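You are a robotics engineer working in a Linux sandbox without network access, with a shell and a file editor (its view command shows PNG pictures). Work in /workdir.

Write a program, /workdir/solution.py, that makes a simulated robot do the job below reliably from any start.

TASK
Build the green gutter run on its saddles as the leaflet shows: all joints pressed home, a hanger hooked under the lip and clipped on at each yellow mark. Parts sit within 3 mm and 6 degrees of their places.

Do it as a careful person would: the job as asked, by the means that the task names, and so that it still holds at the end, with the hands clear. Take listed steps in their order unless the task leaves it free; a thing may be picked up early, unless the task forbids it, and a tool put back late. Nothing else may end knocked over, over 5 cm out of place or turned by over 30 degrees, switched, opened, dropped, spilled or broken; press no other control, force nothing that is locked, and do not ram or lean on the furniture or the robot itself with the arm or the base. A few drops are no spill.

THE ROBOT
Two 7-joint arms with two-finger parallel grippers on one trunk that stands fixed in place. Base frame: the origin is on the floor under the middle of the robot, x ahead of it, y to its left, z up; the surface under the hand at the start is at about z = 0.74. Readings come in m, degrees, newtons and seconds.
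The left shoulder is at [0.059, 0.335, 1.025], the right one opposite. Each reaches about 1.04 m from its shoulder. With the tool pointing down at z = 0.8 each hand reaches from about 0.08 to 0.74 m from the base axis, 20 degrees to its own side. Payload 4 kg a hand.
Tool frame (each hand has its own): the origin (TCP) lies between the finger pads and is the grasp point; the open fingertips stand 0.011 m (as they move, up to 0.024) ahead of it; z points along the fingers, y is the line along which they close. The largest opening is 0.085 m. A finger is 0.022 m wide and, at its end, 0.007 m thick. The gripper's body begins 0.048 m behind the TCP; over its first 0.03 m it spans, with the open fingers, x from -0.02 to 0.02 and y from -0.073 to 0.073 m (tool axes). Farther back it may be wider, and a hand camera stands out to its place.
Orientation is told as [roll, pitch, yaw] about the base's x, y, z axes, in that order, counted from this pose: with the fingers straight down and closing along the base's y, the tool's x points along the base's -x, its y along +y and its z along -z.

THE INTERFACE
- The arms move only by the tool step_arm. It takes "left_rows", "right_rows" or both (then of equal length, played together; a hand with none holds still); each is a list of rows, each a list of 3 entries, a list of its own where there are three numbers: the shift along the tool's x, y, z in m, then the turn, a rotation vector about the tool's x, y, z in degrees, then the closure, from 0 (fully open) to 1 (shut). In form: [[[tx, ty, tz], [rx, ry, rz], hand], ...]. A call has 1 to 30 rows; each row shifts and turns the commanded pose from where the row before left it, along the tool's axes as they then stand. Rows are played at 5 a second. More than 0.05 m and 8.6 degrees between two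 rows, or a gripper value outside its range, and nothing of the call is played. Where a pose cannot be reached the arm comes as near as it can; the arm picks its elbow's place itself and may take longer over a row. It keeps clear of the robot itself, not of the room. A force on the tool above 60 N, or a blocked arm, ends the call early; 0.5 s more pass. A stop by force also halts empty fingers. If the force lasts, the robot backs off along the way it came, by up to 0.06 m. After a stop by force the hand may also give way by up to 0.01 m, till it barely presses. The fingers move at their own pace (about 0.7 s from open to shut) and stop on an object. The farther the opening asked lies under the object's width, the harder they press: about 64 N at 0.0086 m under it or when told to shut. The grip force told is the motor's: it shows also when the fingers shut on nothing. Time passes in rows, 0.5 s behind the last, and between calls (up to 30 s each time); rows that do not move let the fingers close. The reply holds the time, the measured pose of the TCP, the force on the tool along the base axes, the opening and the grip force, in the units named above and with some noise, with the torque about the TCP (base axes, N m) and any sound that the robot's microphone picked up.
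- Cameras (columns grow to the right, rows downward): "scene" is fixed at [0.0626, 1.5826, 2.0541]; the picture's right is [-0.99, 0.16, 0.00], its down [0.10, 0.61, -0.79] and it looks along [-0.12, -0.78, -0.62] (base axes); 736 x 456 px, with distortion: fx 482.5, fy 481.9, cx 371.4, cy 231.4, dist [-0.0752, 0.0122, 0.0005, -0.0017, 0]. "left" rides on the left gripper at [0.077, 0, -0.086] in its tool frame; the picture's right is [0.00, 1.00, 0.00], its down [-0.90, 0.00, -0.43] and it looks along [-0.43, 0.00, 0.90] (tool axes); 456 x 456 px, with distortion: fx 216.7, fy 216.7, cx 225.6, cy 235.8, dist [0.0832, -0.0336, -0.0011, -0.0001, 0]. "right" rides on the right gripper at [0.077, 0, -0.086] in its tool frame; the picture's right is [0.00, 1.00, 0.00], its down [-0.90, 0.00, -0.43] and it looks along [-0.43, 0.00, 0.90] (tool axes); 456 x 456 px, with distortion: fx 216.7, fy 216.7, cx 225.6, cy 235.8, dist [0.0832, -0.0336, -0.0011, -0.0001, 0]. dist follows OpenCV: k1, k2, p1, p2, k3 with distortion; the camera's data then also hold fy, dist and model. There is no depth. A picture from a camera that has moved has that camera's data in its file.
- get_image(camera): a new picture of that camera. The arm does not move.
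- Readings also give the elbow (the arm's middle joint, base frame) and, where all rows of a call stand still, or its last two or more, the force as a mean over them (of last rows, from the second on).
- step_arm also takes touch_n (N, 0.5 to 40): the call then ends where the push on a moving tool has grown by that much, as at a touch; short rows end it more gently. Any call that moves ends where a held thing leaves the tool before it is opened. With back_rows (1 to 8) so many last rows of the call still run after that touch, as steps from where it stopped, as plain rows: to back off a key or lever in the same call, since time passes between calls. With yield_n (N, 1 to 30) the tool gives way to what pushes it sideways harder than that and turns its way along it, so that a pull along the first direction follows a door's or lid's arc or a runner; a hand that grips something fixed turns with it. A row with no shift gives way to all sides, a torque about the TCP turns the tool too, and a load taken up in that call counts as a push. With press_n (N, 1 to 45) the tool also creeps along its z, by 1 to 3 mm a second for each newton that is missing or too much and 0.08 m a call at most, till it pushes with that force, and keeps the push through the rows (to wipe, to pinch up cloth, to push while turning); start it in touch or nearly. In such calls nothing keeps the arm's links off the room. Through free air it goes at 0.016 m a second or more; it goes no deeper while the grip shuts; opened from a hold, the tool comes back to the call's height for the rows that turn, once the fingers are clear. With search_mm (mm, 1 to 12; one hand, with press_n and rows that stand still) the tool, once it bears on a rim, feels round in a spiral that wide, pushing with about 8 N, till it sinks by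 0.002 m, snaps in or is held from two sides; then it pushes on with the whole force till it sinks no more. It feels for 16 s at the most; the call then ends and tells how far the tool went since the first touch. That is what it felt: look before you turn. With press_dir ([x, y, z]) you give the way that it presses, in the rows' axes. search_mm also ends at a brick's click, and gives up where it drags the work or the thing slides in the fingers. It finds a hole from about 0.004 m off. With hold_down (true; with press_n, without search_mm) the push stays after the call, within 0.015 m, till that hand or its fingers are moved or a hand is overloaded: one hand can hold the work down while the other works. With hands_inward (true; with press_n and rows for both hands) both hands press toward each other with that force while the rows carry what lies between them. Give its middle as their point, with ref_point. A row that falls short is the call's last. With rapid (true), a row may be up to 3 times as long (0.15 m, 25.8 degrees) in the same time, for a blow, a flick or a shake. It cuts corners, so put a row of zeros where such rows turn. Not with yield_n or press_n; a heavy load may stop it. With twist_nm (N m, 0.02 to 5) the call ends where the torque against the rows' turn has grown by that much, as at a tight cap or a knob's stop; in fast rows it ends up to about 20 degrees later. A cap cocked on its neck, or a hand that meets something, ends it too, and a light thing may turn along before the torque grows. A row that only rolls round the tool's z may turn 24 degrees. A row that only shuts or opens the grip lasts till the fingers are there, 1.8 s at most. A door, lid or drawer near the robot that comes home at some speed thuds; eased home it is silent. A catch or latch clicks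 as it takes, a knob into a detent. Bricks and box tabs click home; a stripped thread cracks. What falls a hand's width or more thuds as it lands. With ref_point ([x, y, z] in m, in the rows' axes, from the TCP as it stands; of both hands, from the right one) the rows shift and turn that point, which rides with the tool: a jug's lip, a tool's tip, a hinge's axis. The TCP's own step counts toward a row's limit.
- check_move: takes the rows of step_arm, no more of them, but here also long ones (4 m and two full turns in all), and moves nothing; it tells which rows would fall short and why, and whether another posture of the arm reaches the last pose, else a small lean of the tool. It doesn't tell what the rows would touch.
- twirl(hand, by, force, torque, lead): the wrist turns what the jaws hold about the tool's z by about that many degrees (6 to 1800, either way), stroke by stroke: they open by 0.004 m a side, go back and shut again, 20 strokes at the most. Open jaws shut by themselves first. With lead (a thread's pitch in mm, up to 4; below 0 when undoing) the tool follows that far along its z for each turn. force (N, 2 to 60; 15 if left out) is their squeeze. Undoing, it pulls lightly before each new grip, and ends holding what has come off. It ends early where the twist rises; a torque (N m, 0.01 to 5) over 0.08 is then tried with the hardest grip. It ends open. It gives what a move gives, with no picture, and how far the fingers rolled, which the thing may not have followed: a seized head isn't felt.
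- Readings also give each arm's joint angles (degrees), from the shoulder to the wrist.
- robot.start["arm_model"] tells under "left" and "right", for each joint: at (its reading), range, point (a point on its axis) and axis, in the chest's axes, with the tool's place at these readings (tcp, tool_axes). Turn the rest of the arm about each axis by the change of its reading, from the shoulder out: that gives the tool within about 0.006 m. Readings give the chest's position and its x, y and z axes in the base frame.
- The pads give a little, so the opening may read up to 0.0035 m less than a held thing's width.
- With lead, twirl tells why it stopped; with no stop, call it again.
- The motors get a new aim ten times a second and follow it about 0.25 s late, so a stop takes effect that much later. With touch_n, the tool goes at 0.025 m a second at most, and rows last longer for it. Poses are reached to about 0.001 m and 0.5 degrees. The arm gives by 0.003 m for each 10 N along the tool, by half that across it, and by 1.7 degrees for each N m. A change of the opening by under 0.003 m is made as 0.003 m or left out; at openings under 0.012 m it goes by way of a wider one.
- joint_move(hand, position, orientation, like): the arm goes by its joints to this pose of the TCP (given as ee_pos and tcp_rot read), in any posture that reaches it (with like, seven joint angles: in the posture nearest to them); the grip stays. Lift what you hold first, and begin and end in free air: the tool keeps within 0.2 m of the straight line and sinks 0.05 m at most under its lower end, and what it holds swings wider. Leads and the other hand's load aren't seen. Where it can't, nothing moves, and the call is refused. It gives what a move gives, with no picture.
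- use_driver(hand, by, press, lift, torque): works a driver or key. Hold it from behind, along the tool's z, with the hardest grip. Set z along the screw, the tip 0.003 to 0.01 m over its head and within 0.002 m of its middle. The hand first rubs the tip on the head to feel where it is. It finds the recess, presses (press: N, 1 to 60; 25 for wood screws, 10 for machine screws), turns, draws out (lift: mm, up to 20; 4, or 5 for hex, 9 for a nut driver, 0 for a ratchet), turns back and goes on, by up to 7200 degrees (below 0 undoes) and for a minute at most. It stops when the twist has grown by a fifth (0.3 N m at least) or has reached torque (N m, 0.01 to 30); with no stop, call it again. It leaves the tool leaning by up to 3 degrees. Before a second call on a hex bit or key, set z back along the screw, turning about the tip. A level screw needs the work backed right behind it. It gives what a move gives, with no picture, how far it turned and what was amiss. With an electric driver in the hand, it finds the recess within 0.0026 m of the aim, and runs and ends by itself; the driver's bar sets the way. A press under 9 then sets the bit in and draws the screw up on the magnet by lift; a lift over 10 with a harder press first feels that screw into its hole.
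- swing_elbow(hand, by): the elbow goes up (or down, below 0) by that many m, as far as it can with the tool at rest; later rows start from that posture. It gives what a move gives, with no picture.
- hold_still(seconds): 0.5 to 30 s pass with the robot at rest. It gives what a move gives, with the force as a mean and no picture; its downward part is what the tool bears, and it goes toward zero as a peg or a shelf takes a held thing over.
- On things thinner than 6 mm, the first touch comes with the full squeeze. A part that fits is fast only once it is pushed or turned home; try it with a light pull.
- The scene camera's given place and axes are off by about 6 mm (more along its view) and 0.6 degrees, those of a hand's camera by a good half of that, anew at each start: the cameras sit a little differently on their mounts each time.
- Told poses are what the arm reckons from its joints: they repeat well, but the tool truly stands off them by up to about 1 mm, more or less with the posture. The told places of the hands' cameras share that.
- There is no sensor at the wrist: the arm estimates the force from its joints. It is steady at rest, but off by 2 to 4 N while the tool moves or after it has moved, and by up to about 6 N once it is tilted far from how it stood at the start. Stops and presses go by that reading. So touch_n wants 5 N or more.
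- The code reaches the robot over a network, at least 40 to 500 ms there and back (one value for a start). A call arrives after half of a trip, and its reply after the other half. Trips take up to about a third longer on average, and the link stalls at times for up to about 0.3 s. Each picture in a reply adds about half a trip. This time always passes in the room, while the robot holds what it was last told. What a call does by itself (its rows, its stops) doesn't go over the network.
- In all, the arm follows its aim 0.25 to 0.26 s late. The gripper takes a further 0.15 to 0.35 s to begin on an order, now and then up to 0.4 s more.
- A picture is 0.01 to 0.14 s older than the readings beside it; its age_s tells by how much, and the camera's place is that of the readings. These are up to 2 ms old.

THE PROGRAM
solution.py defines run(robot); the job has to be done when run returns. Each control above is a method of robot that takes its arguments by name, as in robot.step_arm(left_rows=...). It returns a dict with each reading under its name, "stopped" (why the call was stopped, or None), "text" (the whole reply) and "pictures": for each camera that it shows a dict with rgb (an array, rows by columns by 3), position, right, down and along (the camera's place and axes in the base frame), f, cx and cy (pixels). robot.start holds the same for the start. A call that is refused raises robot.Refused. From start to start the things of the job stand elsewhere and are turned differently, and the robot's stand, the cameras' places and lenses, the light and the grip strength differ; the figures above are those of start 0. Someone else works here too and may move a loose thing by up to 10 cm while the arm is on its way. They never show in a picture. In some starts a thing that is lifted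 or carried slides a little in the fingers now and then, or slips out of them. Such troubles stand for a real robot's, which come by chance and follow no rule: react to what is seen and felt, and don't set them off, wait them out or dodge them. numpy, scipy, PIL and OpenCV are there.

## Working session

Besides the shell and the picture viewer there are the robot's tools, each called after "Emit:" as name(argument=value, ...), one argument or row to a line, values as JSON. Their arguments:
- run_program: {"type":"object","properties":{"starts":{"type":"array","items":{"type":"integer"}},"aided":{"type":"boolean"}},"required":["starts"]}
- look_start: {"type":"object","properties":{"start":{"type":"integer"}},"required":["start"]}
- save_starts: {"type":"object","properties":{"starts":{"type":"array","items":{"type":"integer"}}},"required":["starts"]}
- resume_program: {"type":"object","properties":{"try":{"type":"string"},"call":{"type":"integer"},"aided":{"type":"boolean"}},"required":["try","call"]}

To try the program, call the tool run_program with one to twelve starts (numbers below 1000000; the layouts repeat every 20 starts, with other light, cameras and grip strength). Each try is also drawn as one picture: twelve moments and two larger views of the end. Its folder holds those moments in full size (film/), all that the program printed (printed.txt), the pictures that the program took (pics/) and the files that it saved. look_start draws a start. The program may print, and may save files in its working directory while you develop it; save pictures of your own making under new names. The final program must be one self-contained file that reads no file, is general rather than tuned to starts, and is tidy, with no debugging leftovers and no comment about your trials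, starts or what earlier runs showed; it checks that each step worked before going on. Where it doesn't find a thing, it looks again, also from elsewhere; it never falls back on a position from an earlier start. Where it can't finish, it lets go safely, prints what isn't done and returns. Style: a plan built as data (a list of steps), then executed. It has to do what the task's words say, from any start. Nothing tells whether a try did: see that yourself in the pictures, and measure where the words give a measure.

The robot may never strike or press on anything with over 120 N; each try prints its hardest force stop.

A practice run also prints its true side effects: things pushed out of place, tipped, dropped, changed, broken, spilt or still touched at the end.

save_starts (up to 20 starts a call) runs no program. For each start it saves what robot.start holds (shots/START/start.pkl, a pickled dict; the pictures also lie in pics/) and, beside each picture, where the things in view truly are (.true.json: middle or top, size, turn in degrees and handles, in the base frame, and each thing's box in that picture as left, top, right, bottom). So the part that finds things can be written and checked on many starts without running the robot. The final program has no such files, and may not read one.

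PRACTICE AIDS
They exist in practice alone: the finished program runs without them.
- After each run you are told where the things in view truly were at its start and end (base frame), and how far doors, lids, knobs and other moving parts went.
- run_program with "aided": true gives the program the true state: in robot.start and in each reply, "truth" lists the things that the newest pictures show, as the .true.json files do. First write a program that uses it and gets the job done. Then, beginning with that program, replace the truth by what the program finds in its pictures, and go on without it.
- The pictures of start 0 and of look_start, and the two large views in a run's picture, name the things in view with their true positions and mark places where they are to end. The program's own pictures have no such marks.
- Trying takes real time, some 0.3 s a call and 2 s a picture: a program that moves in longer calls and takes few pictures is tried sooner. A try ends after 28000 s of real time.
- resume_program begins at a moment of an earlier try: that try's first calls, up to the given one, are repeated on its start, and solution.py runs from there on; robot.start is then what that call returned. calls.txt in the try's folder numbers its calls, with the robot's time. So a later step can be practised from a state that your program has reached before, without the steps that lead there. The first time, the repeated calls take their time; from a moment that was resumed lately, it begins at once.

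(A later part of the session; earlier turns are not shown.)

```bash
cd /workdir && cat src/d_fit.py src/e_search.py
```

```text
# ---------------------------------------------------------------- fitting shapes to pictures

# Usual tone of each stuff next to the board's wood (light, warm, green), and its spread.
TONE = np.array([(-0.1, 0, 0), (-0.75, -0.5, 0.21), (-0.48, -0.5, -0.08), (0.25, -0.46, -0.06), (-0.1, -0.33, -0.05),
                 (0.2, -0.42, -0.06), (-1.1, -0.42, -0.06), (0, -0.15, 0.08), (-1.15, -0.46, -0.07), (-0.15, -0.43, -0.06)])
SPREAD = np.array([(0.3, 0.06, 0.015), (0.4, 0.2, 0.05), (0.25, 0.07, 0.015), (0.3, 0.07, 0.015), (0.3, 0.1, 0.02),
                   (0.35, 0.06, 0.015), (0.35, 0.1, 0.03), (0.3, 0.1, 0.03), (0.25, 0.08, 0.02), (1.0, 0.1, 0.03)])


class Thing:
    def __init__(self, name, shape, T=None):
        self.name, self.shape, self.T = name, shape, T

    @property
    def middle(self):
        return apply(self.T, self.shape.middle)


def cast(eye, rays, things):
    """The stuff that each ray meets first, at which multiple of its length, and the number of that thing."""
    rays = rays.astype(np.float32)
    stuff, depth, owner = np.full(len(rays), ELSE), np.full(len(rays), np.inf, np.float32), np.full(len(rays), -1)
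    for number, thing in enumerate(things):
        shape, back = thing.shape, inv(thing.T)
        corners, local = shape.faces - apply(back, eye), (rays @ back[:3, :3].T).astype(np.float32)
        low, high = (f(corners, axis=(0, 1)) / (local + 1e-9) for f in (np.min, np.max))
        near = np.flatnonzero(np.maximum(low, high).min(axis=1) >= np.minimum(low, high).max(axis=1).clip(0) - 1e-3)
        if not len(near):
            continue
        height = np.einsum("ij,ij->i", corners[:, 0], shape.normals)
        walls = unit(np.cross(corners, np.roll(corners, -1, axis=1))) * np.sign(height)[:, None, None]
        inside = np.ones((len(near), len(corners)), bool)
        for side in range(4):
            inside &= local[near] @ walls[:, side].T.astype(np.float32) >= -1e-4
        ray, face = np.nonzero(inside & (np.abs(height) > 1e-3))
        ray = near[ray]
        far = height[face] / np.einsum("ij,ij->i", local[ray], shape.normals[face])
        far[shape.stuff[face, 0] == WOOD] *= 1.015  # what lies flat on wood is seen in front of it
        order = np.argsort(-far)
        order = order[(far[order] > 0.05) & (far[order] < depth[ray[order]])]
        ray, face = ray[order], face[order]
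        depth[ray], owner[ray], stuff[ray] = far[order], number, shape.stuff[face, (height[face] > 0).astype(int)]
    return stuff, depth, owner


class Outline:
    """The points of a thing's edges that a view should show, with the stuff on either side of each."""

    def __init__(self, view, thing, others):
        self.view = view
        scene, eye = [thing, *others, *view.near], view.T[:3, 3]
        points, tangents = apply(thing.T, thing.shape.edge), thing.shape.tangent @ thing.T[:3, :3].T
        uv = view.pixels(points)
        along = view.pixels(points + 0.5 * tangents) - uv
        kept = np.flatnonzero(view.shows(uv, 5) & (np.linalg.norm(along, axis=1) > 0.08))
        rays = points[kept] - eye
        aside = unit(np.cross(rays, tangents[kept])) * np.linalg.norm(rays, axis=1)[:, None] / view.lens[0, 0]
        stuff, depth, owner = (np.reshape(a, (2, -1)) for a in cast(eye, np.r_[rays - 0.1 * aside, rays + 0.1 * aside], scene))
        a, b = stuff
        sharp = np.linalg.norm((TONE[b] - TONE[a]) / np.hypot(SPREAD[a], SPREAD[b]), axis=1) > 1.3
        good = sharp & (depth.min(axis=0) > 0.99) & (owner == 0).any(axis=0)
        kept, rays, aside, stuff = kept[good], rays[good], aside[good], stuff[:, good]
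        wide = cast(eye, np.r_[rays - 2 * aside, rays + 2 * aside], scene)[0].reshape(2, -1)
        good = (wide == stuff).all(axis=0)
        self.index = kept = kept[good]
        self.points, self.stuff = points[kept], stuff[:, good]
        normals = unit(along[kept]) @ np.array([[0, 1], [-1, 0]])
        toward = view.pixels(points[kept] + aside[good]) - uv[kept]
        self.normals = normals * np.sign(np.sum(normals * toward, axis=1))[:, None]

    def match(self, move, reach):
        """Looks across each edge for the step between its two stuffs: where it is, and how clear (0 to 1)."""
        uv = self.view.pixels(apply(move, self.points))
        steps = np.arange(-2 * reach - 4, 2 * reach + 5) / 2
        a, b = self.stuff
        gap = TONE[b] - TONE[a]
        axis = gap / (SPREAD[a] ** 2 + SPREAD[b] ** 2)
        axis /= np.sum(axis * gap, axis=1)[:, None]
        tones = sample(self.view.tones, uv[:, None] + steps[:, None] * self.normals[:, None])
        level = np.einsum("nsk,nk->ns", tones - TONE[a][:, None], axis).clip(-0.3, 1.3)
        rise = (level[:, 8:] + level[:, 6:-2] - level[:, 2:-6] - level[:, :-8]) / 2
        best = np.argmax(rise * (1 - 0.3 * (steps[4:-4] / reach) ** 2), axis=1)
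        clear = rise[np.arange(len(best)), best].clip(0, 1)
        uv = uv + steps[4 + best, None] * self.normals
        colours = sample(self.view.rgb, uv[:, None] + np.linspace(-2, 2, 9)[:, None] * self.normals[:, None])
        change = colours[:, -1] - colours[:, 0]
        share = np.einsum("nsk,nk->ns", colours - colours[:, :1], change) / (np.sum(change ** 2, axis=1)[:, None] + 1)
        finer = 2 - (share.clip(0, 1).sum(axis=1) - 0.5) / 2
        return uv + finer.clip(-1, 1)[:, None] * self.normals, clear


def fit(things, views, others, slack, frame=None, reaches=(6, 3, 2)):
    """Moves things, as one, until their edges agree with the views; returns the share of edges that then do.

    slack tells how far they may be from where they were thought to be: along and about the frame's axes."""
    frame = pose(things[0].middle) if frame is None else frame
    slack, x = np.r_[slack[:3], np.radians(slack[3:])], np.zeros(6)
    scene = [*things, *(other for other in others if other not in things)]
    for reach in reaches:
        outlines = [Outline(view, thing, [other for other in scene if other is not thing])
                    for view in views for thing in things]
        outlines, undo = [o for o in outlines if len(o.points)], inv(frame @ screw(x))
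        if not outlines:
            return 0.0
        for _ in range(2):
            found = [o.match(frame @ screw(x) @ undo, reach) for o in outlines]
            clear = np.concatenate([c for _, c in found])

            def gaps(six):
                move = frame @ screw(six) @ undo
                return np.concatenate([np.sum((o.view.pixels(apply(move, o.points)) - uv) * o.normals, axis=1)
                                       for o, (uv, _) in zip(outlines, found)])

            gap = gaps(x)
            slope = np.column_stack([(gaps(x + 1e-4 * e) - gap) / 1e-4 for e in np.eye(6)])
            step = np.zeros(6)
            for spread in np.geomspace(reach, reach / 3, 5):
                weight = 0.3 * (clear - 0.2).clip(0) / (1 + ((gap + slope @ step) / spread) ** 2) ** 2
                step = -np.linalg.solve(slope.T * weight @ slope + np.diag(slack ** -2),
                                        slope.T @ (weight * gap) + x / slack ** 2)
            x, gap = x + step, gap + slope @ step
        for thing in things:
            thing.T = frame @ screw(x) @ undo @ thing.T
    fit.n=len(gap); fit.cov=np.linalg.inv(slope.T * weight @ slope + np.diag(slack ** -2))
    across, agree = unit(slope[:, :3]), (clear > 0.4) & (np.abs(gap) < 1.2)
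    shares = eigh(across.T * agree @ across + 0.5 * np.eye(3), across.T @ across + 2 * np.eye(3), eigvals_only=True)
    return float(shares[:2].mean())


def best_fit(things, starts, views, others, slack, enough=0.7, **how):
    """Fits from several starting poses and keeps the best."""
    tried = []
    for start in starts:
        for thing, T in zip(things, start):
            thing.T = T
        tried.append((fit(things, views, others, slack, **how), [thing.T for thing in things]))
        if tried[-1][0] > enough:
            break
    best_fit.all=[round(a,2) for a,_ in tried]
    agree, poses = max(tried, key=lambda entry: entry[0])
    for thing, T in zip(things, poses):
        thing.T = T
    return agree


def yellow_marks(gutter, views, others):
    """Where along a gutter the marks on the inside of its back wall are."""
    ys = np.arange(gutter.shape.cloud[:, 1].min() + 5, gutter.shape.cloud[:, 1].max() - 5, 0.5)
    wall = apply(gutter.T, [[(GUTTER[2][0], y, z) for z in (20, 30, 40, 50)] for y in ys])
    total, count = np.zeros((2, len(ys)))
    for view in views:
        eye, uv = view.T[:3, 3], view.pixels(wall)
        stuff, depth, _ = cast(eye, wall.reshape(-1, 3) - eye, [gutter, *others, *view.near])
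        weight = view.shows(uv, 3) & ((stuff == GREY) & (depth > 0.99)).reshape(uv.shape[:2])
        weight = weight * ((unit(wall - eye) @ gutter.T[:3, 0]) > 0.15)
        total += np.sum(weight * sample(view.tones, uv)[..., 1], axis=1)
        count += weight.sum(axis=1)
    warm = total / count.clip(1)
    warm = np.where(count > 1, warm - np.median(warm[count > 1] if count.max() > 1 else 0), 0)
    runs, number = label(warm > 0.12)
    return [float(np.average(ys[runs == k], weights=warm[runs == k] - 0.12)) for k in range(1, number + 1)
            if 5 < np.sum(runs == k) < 24 and warm[runs == k].max() > 0.22]



def edge_field(view):
    """The strength and direction of the edge at each pixel, whichever of its sides is the lighter."""
    image = cv2.GaussianBlur(view.raw_tones * np.float32((1, 1, 2)), (0, 0), 0.8)
    slope = cv2.Sobel(image, -1, 1, 0) / 16 + 1j * cv2.Sobel(image, -1, 0, 1) / 8
    doubled = np.sum(slope ** 2, axis=-1)
    doubled = doubled / (np.abs(doubled) ** 0.75 + 0.03 ** 1.5)
    return np.float32(np.dstack([doubled.real, doubled.imag]))


class Likeness:
    """How a part looked in the hand when it was gripped. Later pictures show how it has moved in the fingers."""

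    def __init__(self, view, part):
        eye, (rows, columns) = view.T[:3, 3], view.rgb.shape[:2]
        rays = 100 * view.rays(np.stack(np.meshgrid(np.arange(columns), np.arange(rows)), -1))
        _, depth, owner = (a.reshape(rows, columns) for a in cast(eye, rays, [part, *view.near]))
        depth = cv2.erode(np.where(owner == 0, depth, 9), np.ones((7, 7)))
        clear = (depth < 9) & (cv2.dilate(np.uint8(owner > 0), np.ones((13, 13))) == 0)
        edges = edge_field(view)[clear]
        kept = np.argsort(-np.linalg.norm(edges, axis=1))[:2500]
        self.points = apply(inv(part.T), eye + rays[clear.ravel()][kept] * depth[clear][kept, None])
        self.edges = edges[kept]

    def follow(self, view, part, tool):
        """Moves the part between the pads to where it matches the view; returns how well it then does."""
        field, points = edge_field(view), apply(inv(tool) @ part.T, self.points)
        fall = unit(-tool[2, [0, 2]])

        def move(x):
            slide = x[0] * fall + x[1] * vec(fall[1], -fall[0])
            return at(slide[0], 0, slide[1]) @ turn("y", x[2])

        def match(x):
            edges = sample(field, view.pixels(apply(tool @ move(x), points)))
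            return np.sum(edges * self.edges) / np.linalg.norm(edges) / np.linalg.norm(self.edges)

        start = max((vec(slide, 0, 0) for slide in np.arange(-2, 16, 0.5)), key=match)
        best = minimize(lambda x: 0.02 * np.hypot(x[1], x[2]) - match(x), start, method="Nelder-Mead",
                        options={"initial_simplex": start + 0.7 * np.tri(4, 3, -1), "xatol": 0.05}).x
        part.T = tool @ move(best) @ inv(tool) @ part.T
        Likeness.info = best, [round(match(vec(s,0,0)),2) for s in range(-4,16,2)]
        return match(best)

# ---------------------------------------------------------------- searching

KINDS = ((GREEN,), (GREY,), (METAL, WIRE, WHITE), (BLACK, HAND))  # stuffs that look alike
KIND = np.array([next((k for k, kind in enumerate(KINDS) if stuff in kind), -1) for stuff in range(len(TONE))])


class Search:
    """A box of cells, each with how much the views agree that it holds each kind of stuff.

    What the known things hide or account for is left out."""

    def __init__(self, views, known, low, high, cell=3.5):
        self.views, self.known, self.low, self.cell = views, list(known), low, cell
        cells = np.stack(np.meshgrid(*(np.arange(a, b, cell) for a, b in zip(low, high)), indexing="ij"), -1)
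        total, count = np.zeros((*cells.shape[:3], len(KINDS)), np.float32), np.zeros(cells.shape[:3], np.float32)
        for view in views:
            eye, (rows, columns) = view.T[:3, 3], view.rgb.shape[:2]
            rays = unit(view.rays(np.stack(np.meshgrid(np.arange(1, columns, 3), np.arange(1, rows, 3)), -1)))
            stuff, depth, _ = (a.reshape((rows + 1) // 3, -1) for a in cast(eye, 100 * rays, [*known, *view.near]))
            odds = (1 + np.sum(((view.tones[:, :, None] - TONE) / SPREAD) ** 2, axis=-1) / 5) ** -4 / SPREAD.prod(axis=1)
            like = np.stack([odds[..., kind].sum(axis=-1) / odds.sum(axis=-1) for kind in KINDS], -1)
            told = cv2.dilate(np.float32(KIND[stuff][..., None] == np.arange(len(KINDS))), np.ones((3, 3)))
            like = np.float32(like * (1 - cv2.resize(told, (columns, rows))))
            uv = view.pixels(cells)
            seen = view.shows(uv) & (np.linalg.norm(cells - eye, axis=-1) < 6 + sample(100 * depth.clip(0, 20), uv / 3))
            total[seen] += sample(like, uv[seen])
            count += seen
        mean = np.moveaxis(total, -1, 0) / np.maximum(count, min(len(views), 2))
        field = [level - 0.8 * cv2.GaussianBlur(level, (0, 0), 15 / cell) for level in np.ascontiguousarray(mean ** 1.5)]
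        self.field = np.pad(field, ((0, 0), (1, 1), (1, 1), (1, 1)), constant_values=-0.1)

    def guesses(self, shape, level, count=8):
        """The likeliest poses of a shape: upright on this level, or with no level, turned any way."""
        rng, field, upright = np.random.default_rng(0), self.field, level is not None
        picked = rng.permutation(len(shape.cloud))[:400]
        cloud = np.float32(shape.cloud[picked] - shape.middle)
        normals, kinds = shape.normals[shape.cloud_face[picked]], KIND[shape.stuff[shape.cloud_face[picked]]]

        def scores(turns, places, n):
            matrices, places = np.float32(turns.as_matrix()), np.float32((places - self.low) / self.cell + 1.5)
            out = []
            for part in np.array_split(np.arange(len(places)), len(places) // 2000 + 1):
                cells = (matrices[part] @ (cloud[:n].T / self.cell) + places[part, :, None]).astype(int)
                upper = np.where(matrices[part, 2] @ normals[:n].T > 0.2, kinds[:n, 0], kinds[:n, 1])
                index = np.ravel_multi_index((upper, *cells.swapaxes(0, 1)), field.shape, mode="clip")
                out.append(field.take(index).mean(axis=1))
            return np.concatenate(out)

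        n = 150000 if upright else 600000
        odds = field[np.bincount(kinds[:, 1]).argmax()].clip(0).ravel().astype(float) ** 2 + 1e-12
        spots = np.column_stack(np.unravel_index(rng.choice(len(odds), n, p=odds / odds.sum()), field.shape[1:]))
        turns = Rot.from_euler("z", rng.uniform(0, 7, (n, 1))) if upright else Rot.from_quat(rng.normal(size=(n, 4)))
        places = self.low + (spots - 1) * self.cell - turns.apply(cloud[rng.integers(len(cloud), size=n)])
        if upright:
            places[:, 2] = level + shape.middle[2] - shape.cloud[:, 2].min()
        best = np.argsort(-scores(turns, places, 80))[:300]
        turns, places, parent = turns[best], places[best], np.repeat(np.arange(300), 16)
        for size in (10, 7, 5, 4, 3, 2, 1.5, 1):
            tries = rng.normal(size=(len(parent), 6)) * size * ((1, 1, 0, 0, 0, 0.015) if upright else (1, 1, 1, 0.03, 0.03, 0.03))
            tries[::16] = 0
            turns, places = Rot.from_rotvec(tries[:, 3:]) * turns[parent], places[parent] + tries[:, :3]
            score = scores(turns, places, 400).reshape(300, 16)
            best = score.argmax(axis=1) + 16 * np.arange(300)
            turns, places, score = turns[best], places[best], score.max(axis=1)
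        found = []
        for k in np.argsort(-score):
            T = pose(places[k], turns[k].as_matrix()) @ at(*-shape.middle)
            for guess in (T, T @ at(*shape.middle) @ turn("z", 180) @ at(*-shape.middle)):
                if len(found) < count and all(shape.gap(guess, other) > 15 for other in found):
                    found.append(guess)
        return found

    def find(self, things, level=None):
        """Puts the first thing, and the others at the same pose, where they agree best with the views."""
        slack = vec(8, 8, 8, 12, 12, 12) if level is None else vec(6, 6, 1.5, 0.7, 0.7, 8)
        starts = [[guess] * len(things) for guess in self.guesses(things[0].shape, level)]
        return best_fit(things, starts, self.views, self.known, slack, reaches=(9, 5, 3, 2))

    def strike_out(self, thing):
        """Takes a thing that has been found out of the search."""
        self.known.append(thing)
        cells = np.unique(((apply(thing.T, thing.shape.cloud) - self.low) / self.cell + 1.5).astype(int), axis=0)
        for step in np.ndindex(5, 5, 5):
            x, y, z = (cells + step - 2).clip(0, np.array(self.field.shape[1:]) - 1).T
            self.field[:, x, y, z] = self.field[:, x, y, z].clip(None, 0)
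```

```bash
cd /workdir && cat src/f_robot.py src/g_parts.py
```

```text
# ---------------------------------------------------------------- the robot

OPEN = 85.0
EYE = vec(77, 0, -86)  # a hand's camera in its tool frame


class Relief:
    """The height of the tallest thing at each place."""

    def __init__(self, things, margin=0):
        points = np.concatenate([apply(thing.T, thing.shape.cloud) for thing in things])
        self.low = points[:, :2].min(axis=0) - 40
        cells = ((points[:, :2] - self.low) / 2).astype(int)
        heights = np.full(cells.max(axis=0) + 20, points[:, 2].min(), np.float32)
        np.maximum.at(heights, tuple(cells.T), points[:, 2])
        self.heights = cv2.dilate(heights, np.ones((3 + margin // 2 * 2,) * 2))

    def room(self, points):
        """How far these points could sink before one of them touches."""
        cells = ((points[:, :2] - self.low) / 2).astype(int).clip(0, np.array(self.heights.shape) - 1)
        return np.min(points[:, 2] - self.heights[tuple(cells.T)])


class Room:
    """How near points come to a set of things."""

    def __init__(self, things):
        self.tree = cKDTree(np.concatenate([apply(thing.T, thing.shape.cloud) for thing in things]))

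    def touches(self, points, margin):
        """The number of points that are within the margin of something."""
        return int(np.isfinite(self.tree.query(points, distance_upper_bound=margin)[0]).sum())


class Arm:
    """One arm: what it reads, what it was last told and what it holds."""

    def __init__(self, rig, side):
        self.rig, self.side, self.camera = rig, side, Camera()
        self.sign = 1 if side == "left" else -1
        self.aim, self.closure, self.zero = self.T, 0.0, np.zeros(3)
        self.trail = []  # the poses it has passed since it was last in free air
        self.load = self.grip = self.likeness = None  # the part in the hand, how it was gripped, and how it looked
        self.held = None  # that part's pose in the tool frame

    def read(self, name):
        return np.array(self.rig.now[f"{self.side}_{name}"], float)

    @property
    def T(self):
        return pose(1000 * self.read("ee_pos"), Rot.from_euler("xyz", self.read("tcp_rot"), degrees=True).as_matrix()) @ down(0)

    @property
    def width(self):
        return float(1000 * self.read("gripper_width"))

    @property
    def hand(self):
        return Thing("hand", hand_shape(round(self.width)), self.T)

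    @property
    def bulk(self):
        """Points all over the hand and what it holds, in the tool frame."""
        points = hand_shape(round(self.width)).cloud
        return np.r_[points, apply(self.held, self.load.shape.cloud)] if self.load else points

    @property
    def force(self):
        return self.read("wrist_force") - self.zero

    def lose(self):
        part, self.load = self.load, None
        part.lose()
        return Trouble(f"the {part.name} has slipped out of the hand")

    def tare(self):
        self.zero = self.read("wrist_force")

    def stretch(self, T):
        """The distance from the shoulder to the wrist with the tool at this pose."""
        return np.linalg.norm(apply(T, (0, 0, -309.5)) - (59, self.sign * 335, 1025))

    def reaches(self, T):
        return 265 < self.stretch(T) < 708 and 55 < stance(T)[5] < 305

    def track(self, way, speed, spin, pause):
        """One pose for each row of a way through these poses."""
        last, poses = stance(self.aim), []
        for goal in map(stance, way):
            step = goal - last
            swing = np.linalg.norm(step[3:5]) + abs(step[5])
            rows = int(np.ceil(5 * max(np.linalg.norm(step[:3]) / speed, swing / spin, 0.1)))
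            poses += [from_stance(last + step * min(k / rows, 1)) for k in range(1, rows + pause + 1)]
            last = goal
        return poses

    def row_to(self, T):
        six, self.aim = unscrew(inv(self.aim) @ T), T
        return [(six[:3] / 1000).tolist(), np.degrees(six[3:]).tolist(), self.closure]

    def go(self, *way, **how):
        return self.rig.go({self: way}, **how)

    def settle(self, T, **how):
        """Goes to a pose in free air and makes up for what the arm falls short by."""
        self.go(T, **how)
        self.aim = self.T
        if apart(self.T, T)[0] > 0.6:
            self.go(T, speed=30)

    def retrace(self):
        """Goes back into free air the way it came."""
        gaps = [sum(apart(self.T, T)) for T in self.trail]
        way = [self.T]
        for T in reversed(self.trail[:int(np.argmin(gaps)) or 1] if gaps else []):
            if sum(apart(way[-1], T)) > 2.5:
                way.append(T)
        self.go(*way, speed=50, spin=15, may_stop=True)
        self.aim, self.trail = self.T, []

    def jaws(self, width):
        closure = float(np.clip(1 - width / OPEN, 0, 1))
        if closure != self.closure:
            self.closure = closure
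            self.go(self.aim, pause=0)


class Rig:
    """Both arms, their cameras and the microphone."""

    def __init__(self, robot):
        self.robot, self.now, self.snaps = robot, robot.start, 0
        self.arms = self.left, self.right = Arm(self, "left"), Arm(self, "right")

    def call(self, control, **arguments):
        self.now = getattr(self.robot, control)(**arguments)
        self.snaps += sum(line.startswith("heard:") and "snap" in line for line in self.now["text"].splitlines())
        for arm in self.arms:
            if arm.load:
                arm.load.T = arm.T @ arm.held
        return self.now["stopped"]

    def go(self, ways, speed=200.0, spin=40.0, pause=1, may_stop=False, **how):
        """Takes one arm or both along their ways; returns why that was stopped, if it may be."""
        tracks = {arm: arm.track(way, speed, spin, pause) for arm, way in ways.items()}
        length = max(map(len, tracks.values()))
        for arm, way in ways.items():
            arm.trail += [arm.T, *way[:-1]]
        for first in range(0, length, 30):
            rows = {f"{arm.side}_rows": [arm.row_to(track[min(k, len(track) - 1)]) for k in range(first, min(first + 30, length))]
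                    for arm, track in tracks.items()}
            stopped = self.call("step_arm", **rows, **how)
            if stopped:
                for arm in tracks:
                    arm.aim = arm.T
                    if arm.load and "left the tool" in stopped and f"{arm.side} hand" in stopped:
                        raise arm.lose()
                if may_stop:
                    return stopped
                if "left the tool" not in stopped:
                    raise Trouble(f"a move was stopped: {stopped}")
                return self.go({arm: way[-1:] for arm, way in ways.items()}, speed, spin, pause, **how)
        return None

    def look(self, arm):
        picture = self.robot.get_image(camera=arm.side)["pictures"][arm.side]
        return View(picture, arm.camera, [a.hand for a in self.arms])


# ---------------------------------------------------------------- the parts and their grips

BOARD_TOP = -36.0  # in the long gutter's frame
SEEN = 0.3  # the share of a thing's edges that must agree with a picture


@dataclass(eq=False)
class Grip:
    tool: np.ndarray  # the tool's pose in the part's frame
    opening: float  # on the way in
    shut: float = 0.0  # what is asked of the jaws to hold it
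    width: float = 2.0  # what they then read


def leaning(lean, yaw=180):
    """Fingers down, with the wrist leaned toward the front of the gutter."""
    return turn("y", -lean) @ down(yaw)


def wall_grips(ys):
    return [Grip(at(62.5, y, 70) @ turn("x", lean) @ down(270), 18) for lean in (0, 15, -15, 30, -30) for y in ys]


def pinches(*spots):
    """Grips from all round each spot, which is given as its place, the axis along which the fingers close, and its width."""
    across = {"x": turn("z", 90), "y": np.eye(4), "z": turn("x", 90)}
    return [Grip(at(*place) @ across[axis] @ turn("y", angle) @ turn("z", side) @ at(z=-ahead),
                 min(width + 15, OPEN), width - 4 if width > 30 else 0, width)
            for ahead in (2, 9, 16) for place, axis, width in spots for angle in range(0, 360, 15) for side in (0, 180)]


@dataclass(eq=False)
class Part(Thing):
    name: str
    shape: Shape
    seat: np.ndarray  # its place in the long gutter's frame
    grips: list  # those with which it is put on the run, the best first
    pinches: list  # those with which it can be turned over or moved aside
    rests: list  # how it may be laid down, the best first, each with the tilt from which it falls into that
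    slot: np.ndarray = None  # a cap's place in the board's frame: it stands only there
    T: np.ndarray = None  # unknown until it is found
    last_seen: np.ndarray = None
    rack: np.ndarray = None  # where it lay at first

    def lose(self):
        self.last_seen, self.T = self.middle, None

    def twins(self):
        """The poses that are the same as the one it has."""
        return [self.T @ turn("z", spin) for spin in range(0, 360, 15 if self.shape.round else 360)]


def kit():
    """The parts that are to be put on the long gutter."""
    upright, on_back, on_ends = np.eye(4), turn("y", 90), (turn("x", 90), turn("x", -90))
    joiner = Part("joiner", joiner_shape(), at(y=-161), [Grip(at(-65.3, -13.5, 92.5) @ down(270), 18)],
                  pinches(((66, 0, 70), "x", 2), *(((66, y, 45), "x", 2) for y in (-14, 14)), *(((22, y, -3), "z", 2) for y in (-14, 14)),
                          ((60, 0, 45), "y", 59), ((22, 0, 3), "y", 59), ((-40, 0, 40), "y", 59)),
                  [(upright, 25), (on_back, 25), *((end, 15) for end in on_ends)])
    short = Part("short gutter", gutter_shape(DIMS[1]), at(y=-257), wall_grips((0, -30, 30)),
                 pinches(*(((62.5, y, 70), "x", 2) for y in (0, -60, 60)), *(((62.5, y, 45), "x", 2) for y in (-78, 78)),
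                         *(((22, y, 0), "z", 2) for y in (-78, 78))),
                 [(upright, 30), (on_back, 30), *((end, 5) for end in on_ends)])
    hangers = [Part("hanger", hanger_shape(), None,
                    [Grip(at(x, 0, 29) @ leaning(lean), opening, width=22)
                     for opening in (40, 32) for x in (5, 12, -2) for lean in (15, 10, 20, 25, 30, 5)],
                    pinches(((15, 0, 18), "y", 22), ((-35, 0, 10), "y", 22), ((50, 0, 15), "y", 22),
                            *(((60, y, 20), "x", 5) for y in (-5, 5)), *(((-60, y, 15), "x", 5) for y in (-5, 5)),
                            *(((-25, y, 2), "z", 2) for y in (-4, 4))),
                    [(upright, 20), *((side, 30) for side in on_ends)]) for _ in range(3)]
    outlet = Part("outlet", outlet_shape(), at(*HOLE[:2], -27.5),
                  [Grip(at(z=41) @ leaning(lean), 72, 50, 57) for lean in (10, 0, 20)],
                  pinches(((0, 0, 30), "y", 57), ((0, 0, 12), "y", 46), ((0, 12, 16.5), "z", 33)), [(upright, 30), (on_back, 30)])
    strainer = Part("strainer", strainer_shape(), at(*HOLE[:2], -15.5),
                    [Grip(at(z=58) @ leaning(lean), 72, 53, 55) for lean in (10, 0, 20)],
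                    pinches(((0, 0, 40), "y", 55), ((0, 0, 38), "z", 75)), [(upright, 10), (on_back, 50)])
    caps = [Part(name, cap_shape(-out), at(y=seat), [Grip(at(15, -out, 70) @ leaning(lean), 20) for lean in (0, 10, 20)],
                 pinches(*(((66, -9 * out, z), "x", 2) for z in (45, 70)), ((15, -out, 70), "y", 2), ((-66, -7 * out, 75), "z", 26)),
                 [(upright, 0), (turn("x", -90 * out), 75)], at(2, slot, -31.8))
            for name, out, seat, slot in (("left cap", 1, 162.2, 274), ("right cap", -1, -354, -473))]
    return [joiner, short, *hangers, outlet, strainer, *caps]


def spun_like(T, other):
    """A round part's pose, spun about its axis to face the same way as the other pose."""
    x = inv(T)[:3, :3] @ other[:3, 0]
    return T @ turn("z", np.degrees(np.arctan2(x[1], x[0])))
```

```bash
cd /workdir && cat src/h_bench.py src/i_hands.py
```

```text
# ---------------------------------------------------------------- looking and moving

# Places looked at first, for each hand: a spot on the board, the tool's lean about x and y, and its yaw.
SURVEY = [(((-90, 220), (0, 0, 90)), ((-90, -200), (0, 0, 90))),
          (((-110, 220), (0, -12, 180)), ((-110, -200), (0, 15, 180))),
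          (((-70, 300), (0, 0, 270)), ((-90, -200), (25, 0, 270))),
          (((-110, 40), (20, 0, 270)), ((-90, -400), (0, 0, 270))),
          (((-110, 40), (0, 12, 180)), ((-110, -400), (0, -12, 180))),
          (((-110, 40), (-25, 0, 90)), ((-90, -400), (-25, 0, 90)))]


class Bench:
    """What is known of the things on the board, and the ways to look at them and to move among them."""

    def __init__(self, robot):
        self.rig = Rig(robot)
        self.left, self.right = self.rig.arms
        self.board, self.long = Thing("board", board_shape()), Thing("long gutter", gutter_shape(DIMS[0], HOLE))
        self.parts, self.run = kit(), [self.long]  # run: all that is joined together
        self.home = None  # the long gutter's place in the board's frame
        self.marks = []  # where along the run the hangers go
        self.posted = []  # hands that stand at the run to back it

    @property
    def things(self):
        return [thing for thing in (self.board, self.long, *self.parts) if thing.T is not None]

    @property
    def level(self):
        return self.board.T[2, 3] + BOARD_TOP

    def without(self, *things):
        return [thing for thing in self.things if thing not in things]

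    def named(self, name):
        return next(part for part in self.parts if part.name == name)

    # ---- moving

    def way(self, arm, goal):
        """Up, across and down to a tool pose, no higher than the things under the way call for."""
        margin = 6 if arm.load else 16
        relief, points = Relief(self.without(arm.load), margin), arm.bulk
        a, b, ways = stance(arm.aim), stance(goal), []
        for corners in ([], [np.r_[a[0], b[1:]]], [np.r_[b[0], a[1:]]]):
            stances, height = [a, *corners, b], max(a[2], b[2])
            for p, q in zip(stances, stances[1:]):
                for s in np.linspace(p, q, int(np.linalg.norm((q - p) * (1, 1, 0, 2, 2, 2)) / 6) + 2):
                    height = max(height, s[2] + margin - relief.room(apply(from_stance(s), points)))
            ways.append((height + 8 * len(corners), [from_stance(np.r_[s[:2], height, s[3:]]) for s in stances]))
        poses = [arm.aim, *min(ways, key=lambda entry: entry[0])[1], goal]
        return [T for last, T in zip(poses, poses[1:]) if max(apart(last, T)) > 0.5] or [goal]

    def travel(self, arm, goal):
        """Takes a hand to a tool pose in free air, after the other hand has made room."""
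        other = self.right if arm is self.left else self.left
        if not other.load and other not in self.posted and arm.sign * (goal[1, 3] - other.T[1, 3]) < 300:
            self.park(other)
        try:
            arm.go(*self.way(arm, goal), speed=150 if arm.load else 220)
        finally:
            arm.aim, arm.trail = arm.T, []
        if apart(arm.T, goal)[0] > 8:
            raise Trouble(f"the {arm.side} hand does not reach its place")

    def unwind(self, arm):
        """Brings an arm to the posture in which its wrist can turn the tool freely both ways."""
        for x, y, z, lean in ((0.55, 0.22, 1.1, 15), (0.45, 0.3, 1.08, 0), (0.5, 0.35, 1.15, 0), (0.55, 0.4, 1.05, 10)):
            try:
                self.rig.call("joint_move", hand=arm.side, position=[x, arm.sign * y, z], orientation=[0, -lean, 180],
                              like=[0, 15, 0, 85, 0, 80, 0])
            except self.rig.robot.Refused:
                continue
            arm.aim = arm.T
            return
        raise Trouble(f"the {arm.side} arm finds no way to its working posture")

    def park(self, arm):
        x, y, z = self.board.T[:3, 3]
        arm.go(*self.way(arm, at(430, y - 100 + arm.sign * 450, z + 250) @ down(180)), speed=220)
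        arm.aim, arm.trail = arm.T, []

    def raise_hands(self):
        self.posted = []
        self.rig.go({arm: [at(z=max(0, self.level + 175 - arm.T[2, 3])) @ arm.aim] for arm in self.rig.arms}, speed=150)
        for arm in self.rig.arms:
            arm.aim, arm.trail = arm.T, []

    def withdraw(self, arm, by=70):
        arm.aim = arm.T
        arm.go(arm.aim @ at(z=-by), speed=100)
        arm.trail = []

    # ---- looking

    def viewpoint(self, arm, spot, lean_and_yaw, distance=265):
        """A tool pose, as near as can be to this lean, from which the camera has a spot in the middle of its clear field."""
        relief = Relief(self.things, 20)
        changes = [(x, y, far) for x in range(-30, 31, 10) for y in range(-30, 31, 10) for far in range(0, 150, 15)]
        for x, y, far in sorted(changes, key=lambda change: np.hypot(*change[:2]) + change[2] / 5):
            T = from_stance(np.r_[spot, vec(x, y, 0) + lean_and_yaw]) @ at(*(-EYE - (distance + far) * vec(-0.15, 0, 0.99)))
            if arm.reaches(T) and relief.room(apply(T, hand_shape(85).cloud)) > 15:
                return T
        raise Trouble(f"the {arm.side} hand cannot look there")

    def find_board(self):
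        views = [View(self.rig.now["pictures"][arm.side], Camera(), [arm.hand]) for arm in self.rig.arms]
        for arm in self.rig.arms:
            self.unwind(arm)
        for shift in (0, 170, -170):
            self.rig.go({arm: [at(500, arm.sign * 220 + shift, 1120) @ leaning(28)] for arm in self.rig.arms})
            views += [self.rig.look(arm) for arm in self.rig.arms]
            if Search(views, [], vec(250, -550, 780), vec(900, 650, 890), 5).find([self.long, self.board], 788) > SEEN:
                return
        raise Trouble("the long gutter is not in sight")

    def survey(self):
        self.find_board()
        views = {arm: [] for arm in self.rig.arms}
        for stations in SURVEY:
            self.rig.go({arm: [self.viewpoint(arm, apply(self.board.T, (*spot, BOARD_TOP)), attitude, 280)]
                         for arm, (spot, attitude) in zip(views, stations)}, pause=2)
            for arm in views:
                views[arm].append(self.rig.look(arm))
        xs, ys = np.meshgrid(np.arange(BOARD[0] + 6, BOARD[1] - 6), np.arange(BOARD[2] + 6, BOARD[3] - 6), indexing="ij")
        grid = apply(self.board.T, np.stack([xs, ys, np.full_like(xs, BOARD_TOP)], -1))
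        level = np.mean([calibrate(arm.camera, views[arm], grid, self.level) for arm in views])
        views = sum(views.values(), [])
        heading = np.degrees(np.arctan2(self.board.T[1, 0], self.board.T[0, 0]))
        self.board.T = self.long.T = at(*self.board.T[:2, 3], level - BOARD_TOP) @ turn("z", heading)
        fit([self.long, self.board], views, [], vec(5, 5, 0.01, 0.001, 0.001, 2))
        fit([self.board], views, self.things, vec(2, 2, 0.01, 0.001, 0.001, 0.5))
        if self.track_run(views) < SEEN:
            raise Trouble("the long gutter is not where it seemed to be")
        self.home = inv(self.board.T) @ self.long.T
        for cap in (part for part in self.parts if part.slot is not None):
            cap.T = self.board.T @ cap.slot
            if fit([cap], views, self.things, vec(4, 2, 1, 3, 1, 2)) < SEEN:
                cap.T = None
        search = self.search(views, self.things)
        for part in self.parts:
            if part.T is None:
                if search.find([part], self.level) > 0.4:
                    search.strike_out(part)
                    part.rack = part.middle
                else:
                    part.T = None
        self.marks = yellow_marks(self.long, views, self.without(self.long))
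        for arm in self.rig.arms:
            arm.trail = []

    def search(self, views, known, middle=None):
        if middle is None:
            points = apply(self.board.T, self.board.shape.cloud)
            return Search(views, known, points.min(axis=0) - (30, 30, 0), points.max(axis=0) + (30, 30, 60))
        return Search(views, known, np.r_[middle[:2] - 190, self.level - 15], np.r_[middle[:2] + 190, self.level + 160])

    def place_run(self, T):
        self.long.T = T
        for part in self.run[1:]:
            part.T = T @ part.seat

    def track_run(self, views, slack=vec(1.5, 2.5, 0.01, 0.001, 0.001, 0.3)):
        """Corrects where the run lies, by its green parts."""
        before, green = self.long.T, [thing for thing in self.run if GREEN in thing.shape.stuff]
        agree = fit(green, views, self.things, slack, before @ at(20, -80, 0))
        self.place_run(self.long.T if agree > SEEN else before)
        return agree

    def inspect(self):
        """Looks along the whole run, and finds it and the board anew: the run may have slid, or rolled onto a saddle's cheek."""
        views = []
        for ys, attitude in (((150, -200), (0, -25, 180)), ((60, -340), (0, 0, 180))):
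            self.rig.go({arm: self.way(arm, self.viewpoint(arm, apply(self.board.T, (0, y, 0)), attitude, 290))
                         for arm, y in zip(self.rig.arms, ys)})
            views += [self.rig.look(arm) for arm in self.rig.arms]
        for arm in self.rig.arms:
            arm.trail = []
        fit([self.board], views, self.things, vec(4, 6, 0.01, 0.001, 0.001, 1), reaches=(9, 5, 3, 2))
        home, tried = self.board.T @ self.home, []
        y = (inv(home) @ self.long.T)[1, 3]
        flat, free = vec(4, 6, 0.01, 0.001, 0.001, 1), vec(5, 6, 3, 1, 5, 1.5)
        for start, slack in (*((at(y=y + by), flat) for by in (0, -15, -30, -45, 15)),
                             (at(6, y, 3) @ turn("y", -6), free), (at(-6, y, 3) @ turn("y", 6), free)):
            self.place_run(home @ start)
            tried.append((self.track_run(views, slack) - 0.05 * (slack is free), self.long.T))
            if tried[-1][0] > 0.6:
                break
        agree, T = max(tried, key=lambda entry: entry[0])
        self.place_run(T)
        if agree < SEEN:
            raise Trouble("the run is not seen on its saddles")
        return views

    def sight(self, arm):
        """Looks at what a hand holds, which may have slid in the fingers, and at the run."""
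        view, part = self.rig.look(arm), arm.load
        if arm.likeness and arm.likeness.follow(view, part, arm.T) < 0.45:
            raise Trouble(f"the {part.name} is not seen in the hand")
        arm.held = inv(arm.T) @ part.T
        self.track_run([view])

    def seek(self, part):
        """Looks for a part around where it was, then all over the board."""
        places = [] if part.last_seen is None else [part.last_seen]
        places += [apply(self.board.T, (-70, y, 0)) for y in (250, 30, -200, -420)]
        for place in places:
            arm = self.left if place[1] > 0 else self.right
            arm.jaws(OPEN)
            views = []
            for attitude in ((15, 0, 270), (0, -10, 180), (-15, 0, 90)):
                self.travel(arm, self.viewpoint(arm, np.r_[place[:2], self.level], attitude, 300))
                views.append(self.rig.look(arm))
            self.track_run(views)
            search = self.search(views, self.things, place)
            if search.find([part], self.level) > 0.45 or search.find([part]) > 0.4:
                return
            part.T = None
        raise Trouble(f"the {part.name} is not in sight")


# ---------------------------------------------------------------- taking, carrying and laying down

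class Handling(Bench):

    @property
    def loose(self):
        return [part for part in self.parts if part not in self.run]

    def fits(self, room, T, grip, closed=None):
        """Whether the hand has room to come in along its fingers to a tool pose, and to shut there."""
        for width, back in (closed or grip.width, 0), *((grip.opening, back) for back in (0, 15, 30, 50, 75, 110)):
            points = apply(T @ at(z=-back), hand_shape(round(width)).cloud)
            if points[:, 2].min() < self.level - 10 or room.touches(points, 2.5 if closed else 3):
                return False
        return apply(inv(self.board.T), points)[:, 0].max() < 200

    def choose(self, parts, arms, places):
        """A part, hand and grip with room to take the part and reach to bring it to these places on the run."""
        options = []
        for part in parts:
            for rank, grip in enumerate(part.grips):
                for twin in part.twins():
                    T = twin @ grip.tool
                    poses = [T, T @ at(z=-50), *(self.long.T @ place @ grip.tool for place in places)]
                    swing = apart(T, poses[-1])[1]
                    options += [(rank + max(map(arm.stretch, poses)) / 30 + swing / 30, part, twin, arm, grip)
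                                for arm in arms if lean_of(T) < 50 and all(map(arm.reaches, poses))]
        rooms = {part: Room(self.without(part)) for part in parts}
        for _, part, twin, arm, grip in sorted(options, key=lambda option: option[0]):
            if self.fits(rooms[part], twin @ grip.tool, grip):
                part.T = twin
                return part, arm, grip
        return None

    def above(self, T):
        """The tool pose, back along the fingers, at which the open hand is over everything."""
        relief, points = Relief(self.things, 8), hand_shape(85).cloud
        poses = [T @ at(z=-back) for back in range(45, 250, 15)]
        return next((B for B in poses if relief.room(apply(B, points)) > 12), poses[-1])

    def pick(self, part, arm, grip):
        """Takes a last look at a part and grips it. Returns False if it is no longer where it was."""
        arm.jaws(OPEN)
        self.travel(arm, self.above(part.T @ grip.tool))
        before = part.T
        if fit([part], [self.rig.look(arm)], self.things, vec(4, 4, 0.3, 0.3, 0.3, 4), reaches=(9, 5, 3, 2)) < SEEN:
            part.T = before
            part.lose()
            return False
        if part.shape.round:
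            part.T = spun_like(part.T, before)
        if part.shape.gap(before, part.T) > 5:
            return False
        T = part.T @ grip.tool
        arm.jaws(grip.opening)
        arm.settle(T @ at(z=-42), speed=80)
        if arm.go(T, touch_n=14, may_stop=True):
            part.lose()
            raise Trouble(f"the fingers met something at the {part.name}")
        arm.jaws(grip.shut)
        if abs(arm.width - grip.width) > 3.5:
            arm.jaws(grip.opening)
            part.lose()
            raise Trouble(f"the fingers missed the {part.name}")
        off = unscrew(inv(arm.T) @ T) * (1, 0, 1, 0, 1, 0)  # the pads centre the part and turn it square to them
        arm.load, arm.grip, arm.held = part, grip, screw(off) @ inv(grip.tool)
        part.T, arm.trail = arm.T @ arm.held, []
        arm.likeness = None if part.slot is not None else Likeness(self.rig.look(arm), part)  # a cap is seen only edge on
        self.draw_out(arm)
        return True

    def draw_out(self, arm):
        """Slides a part that has just been gripped out from under whatever overhangs it."""
        room, points = Room(self.without(arm.load)), apply(arm.T, arm.bulk[::2])

        def scrape(shift):
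            path = np.r_[np.linspace((0, 0, 6), (*shift, 6), 4), np.linspace((*shift, 6), (*shift, 140), 12)]
            return sum(room.touches(points + step, 2) for step in path) + np.linalg.norm(shift) / 5

        if arm.load.slot is None and scrape((0, 0)) > 12:
            shifts = [far * vec(np.cos(a), np.sin(a)) for far in (0, 20, 45, 80) for a in np.arange(8 if far else 1) * np.pi / 4]
            arm.go(at(z=6) @ arm.aim, at(*min(shifts, key=scrape), 6) @ arm.aim, speed=40)
            arm.trail = []

    def take(self, parts, arms, places):
        """Takes one of these parts so that it can be brought to these places; returns the hand that has it."""
        for _ in range(10):
            for part in parts:
                if part.T is None:
                    self.seek(part)
            choice = self.choose(parts, arms, places)
            if choice is None:
                self.free_up(parts[0])
            elif self.pick(*choice):
                return choice[1]
        raise Trouble(f"the {parts[0].name} cannot be taken")

    def tool_for(self, arm, place):
        """The tool pose that has the held part at this place in the long gutter's frame."""
        return self.long.T @ place @ inv(arm.held)

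    def bring(self, arm, place):
        """Carries the held part to a place by the run, and sets it there by sight."""
        self.travel(arm, self.tool_for(arm, place))
        self.aim_at(arm, place)

    def aim_at(self, arm, place):
        for _ in range(3):
            self.sight(arm)
            off = arm.load.shape.gap(arm.load.T, self.long.T @ place)
            arm.aim = arm.T
            arm.settle(self.tool_for(arm, place), speed=30, spin=10)
            if off < 3:
                break
        arm.tare()

    def let_go(self, arm, opening=None):
        arm.load = None
        arm.jaws(opening or arm.grip.opening)

    def free_up(self, part):
        raise Trouble(f"there is no way to take the {part.name}")

    def put_down(self, arm):
        raise Trouble(f"cannot put down")
```

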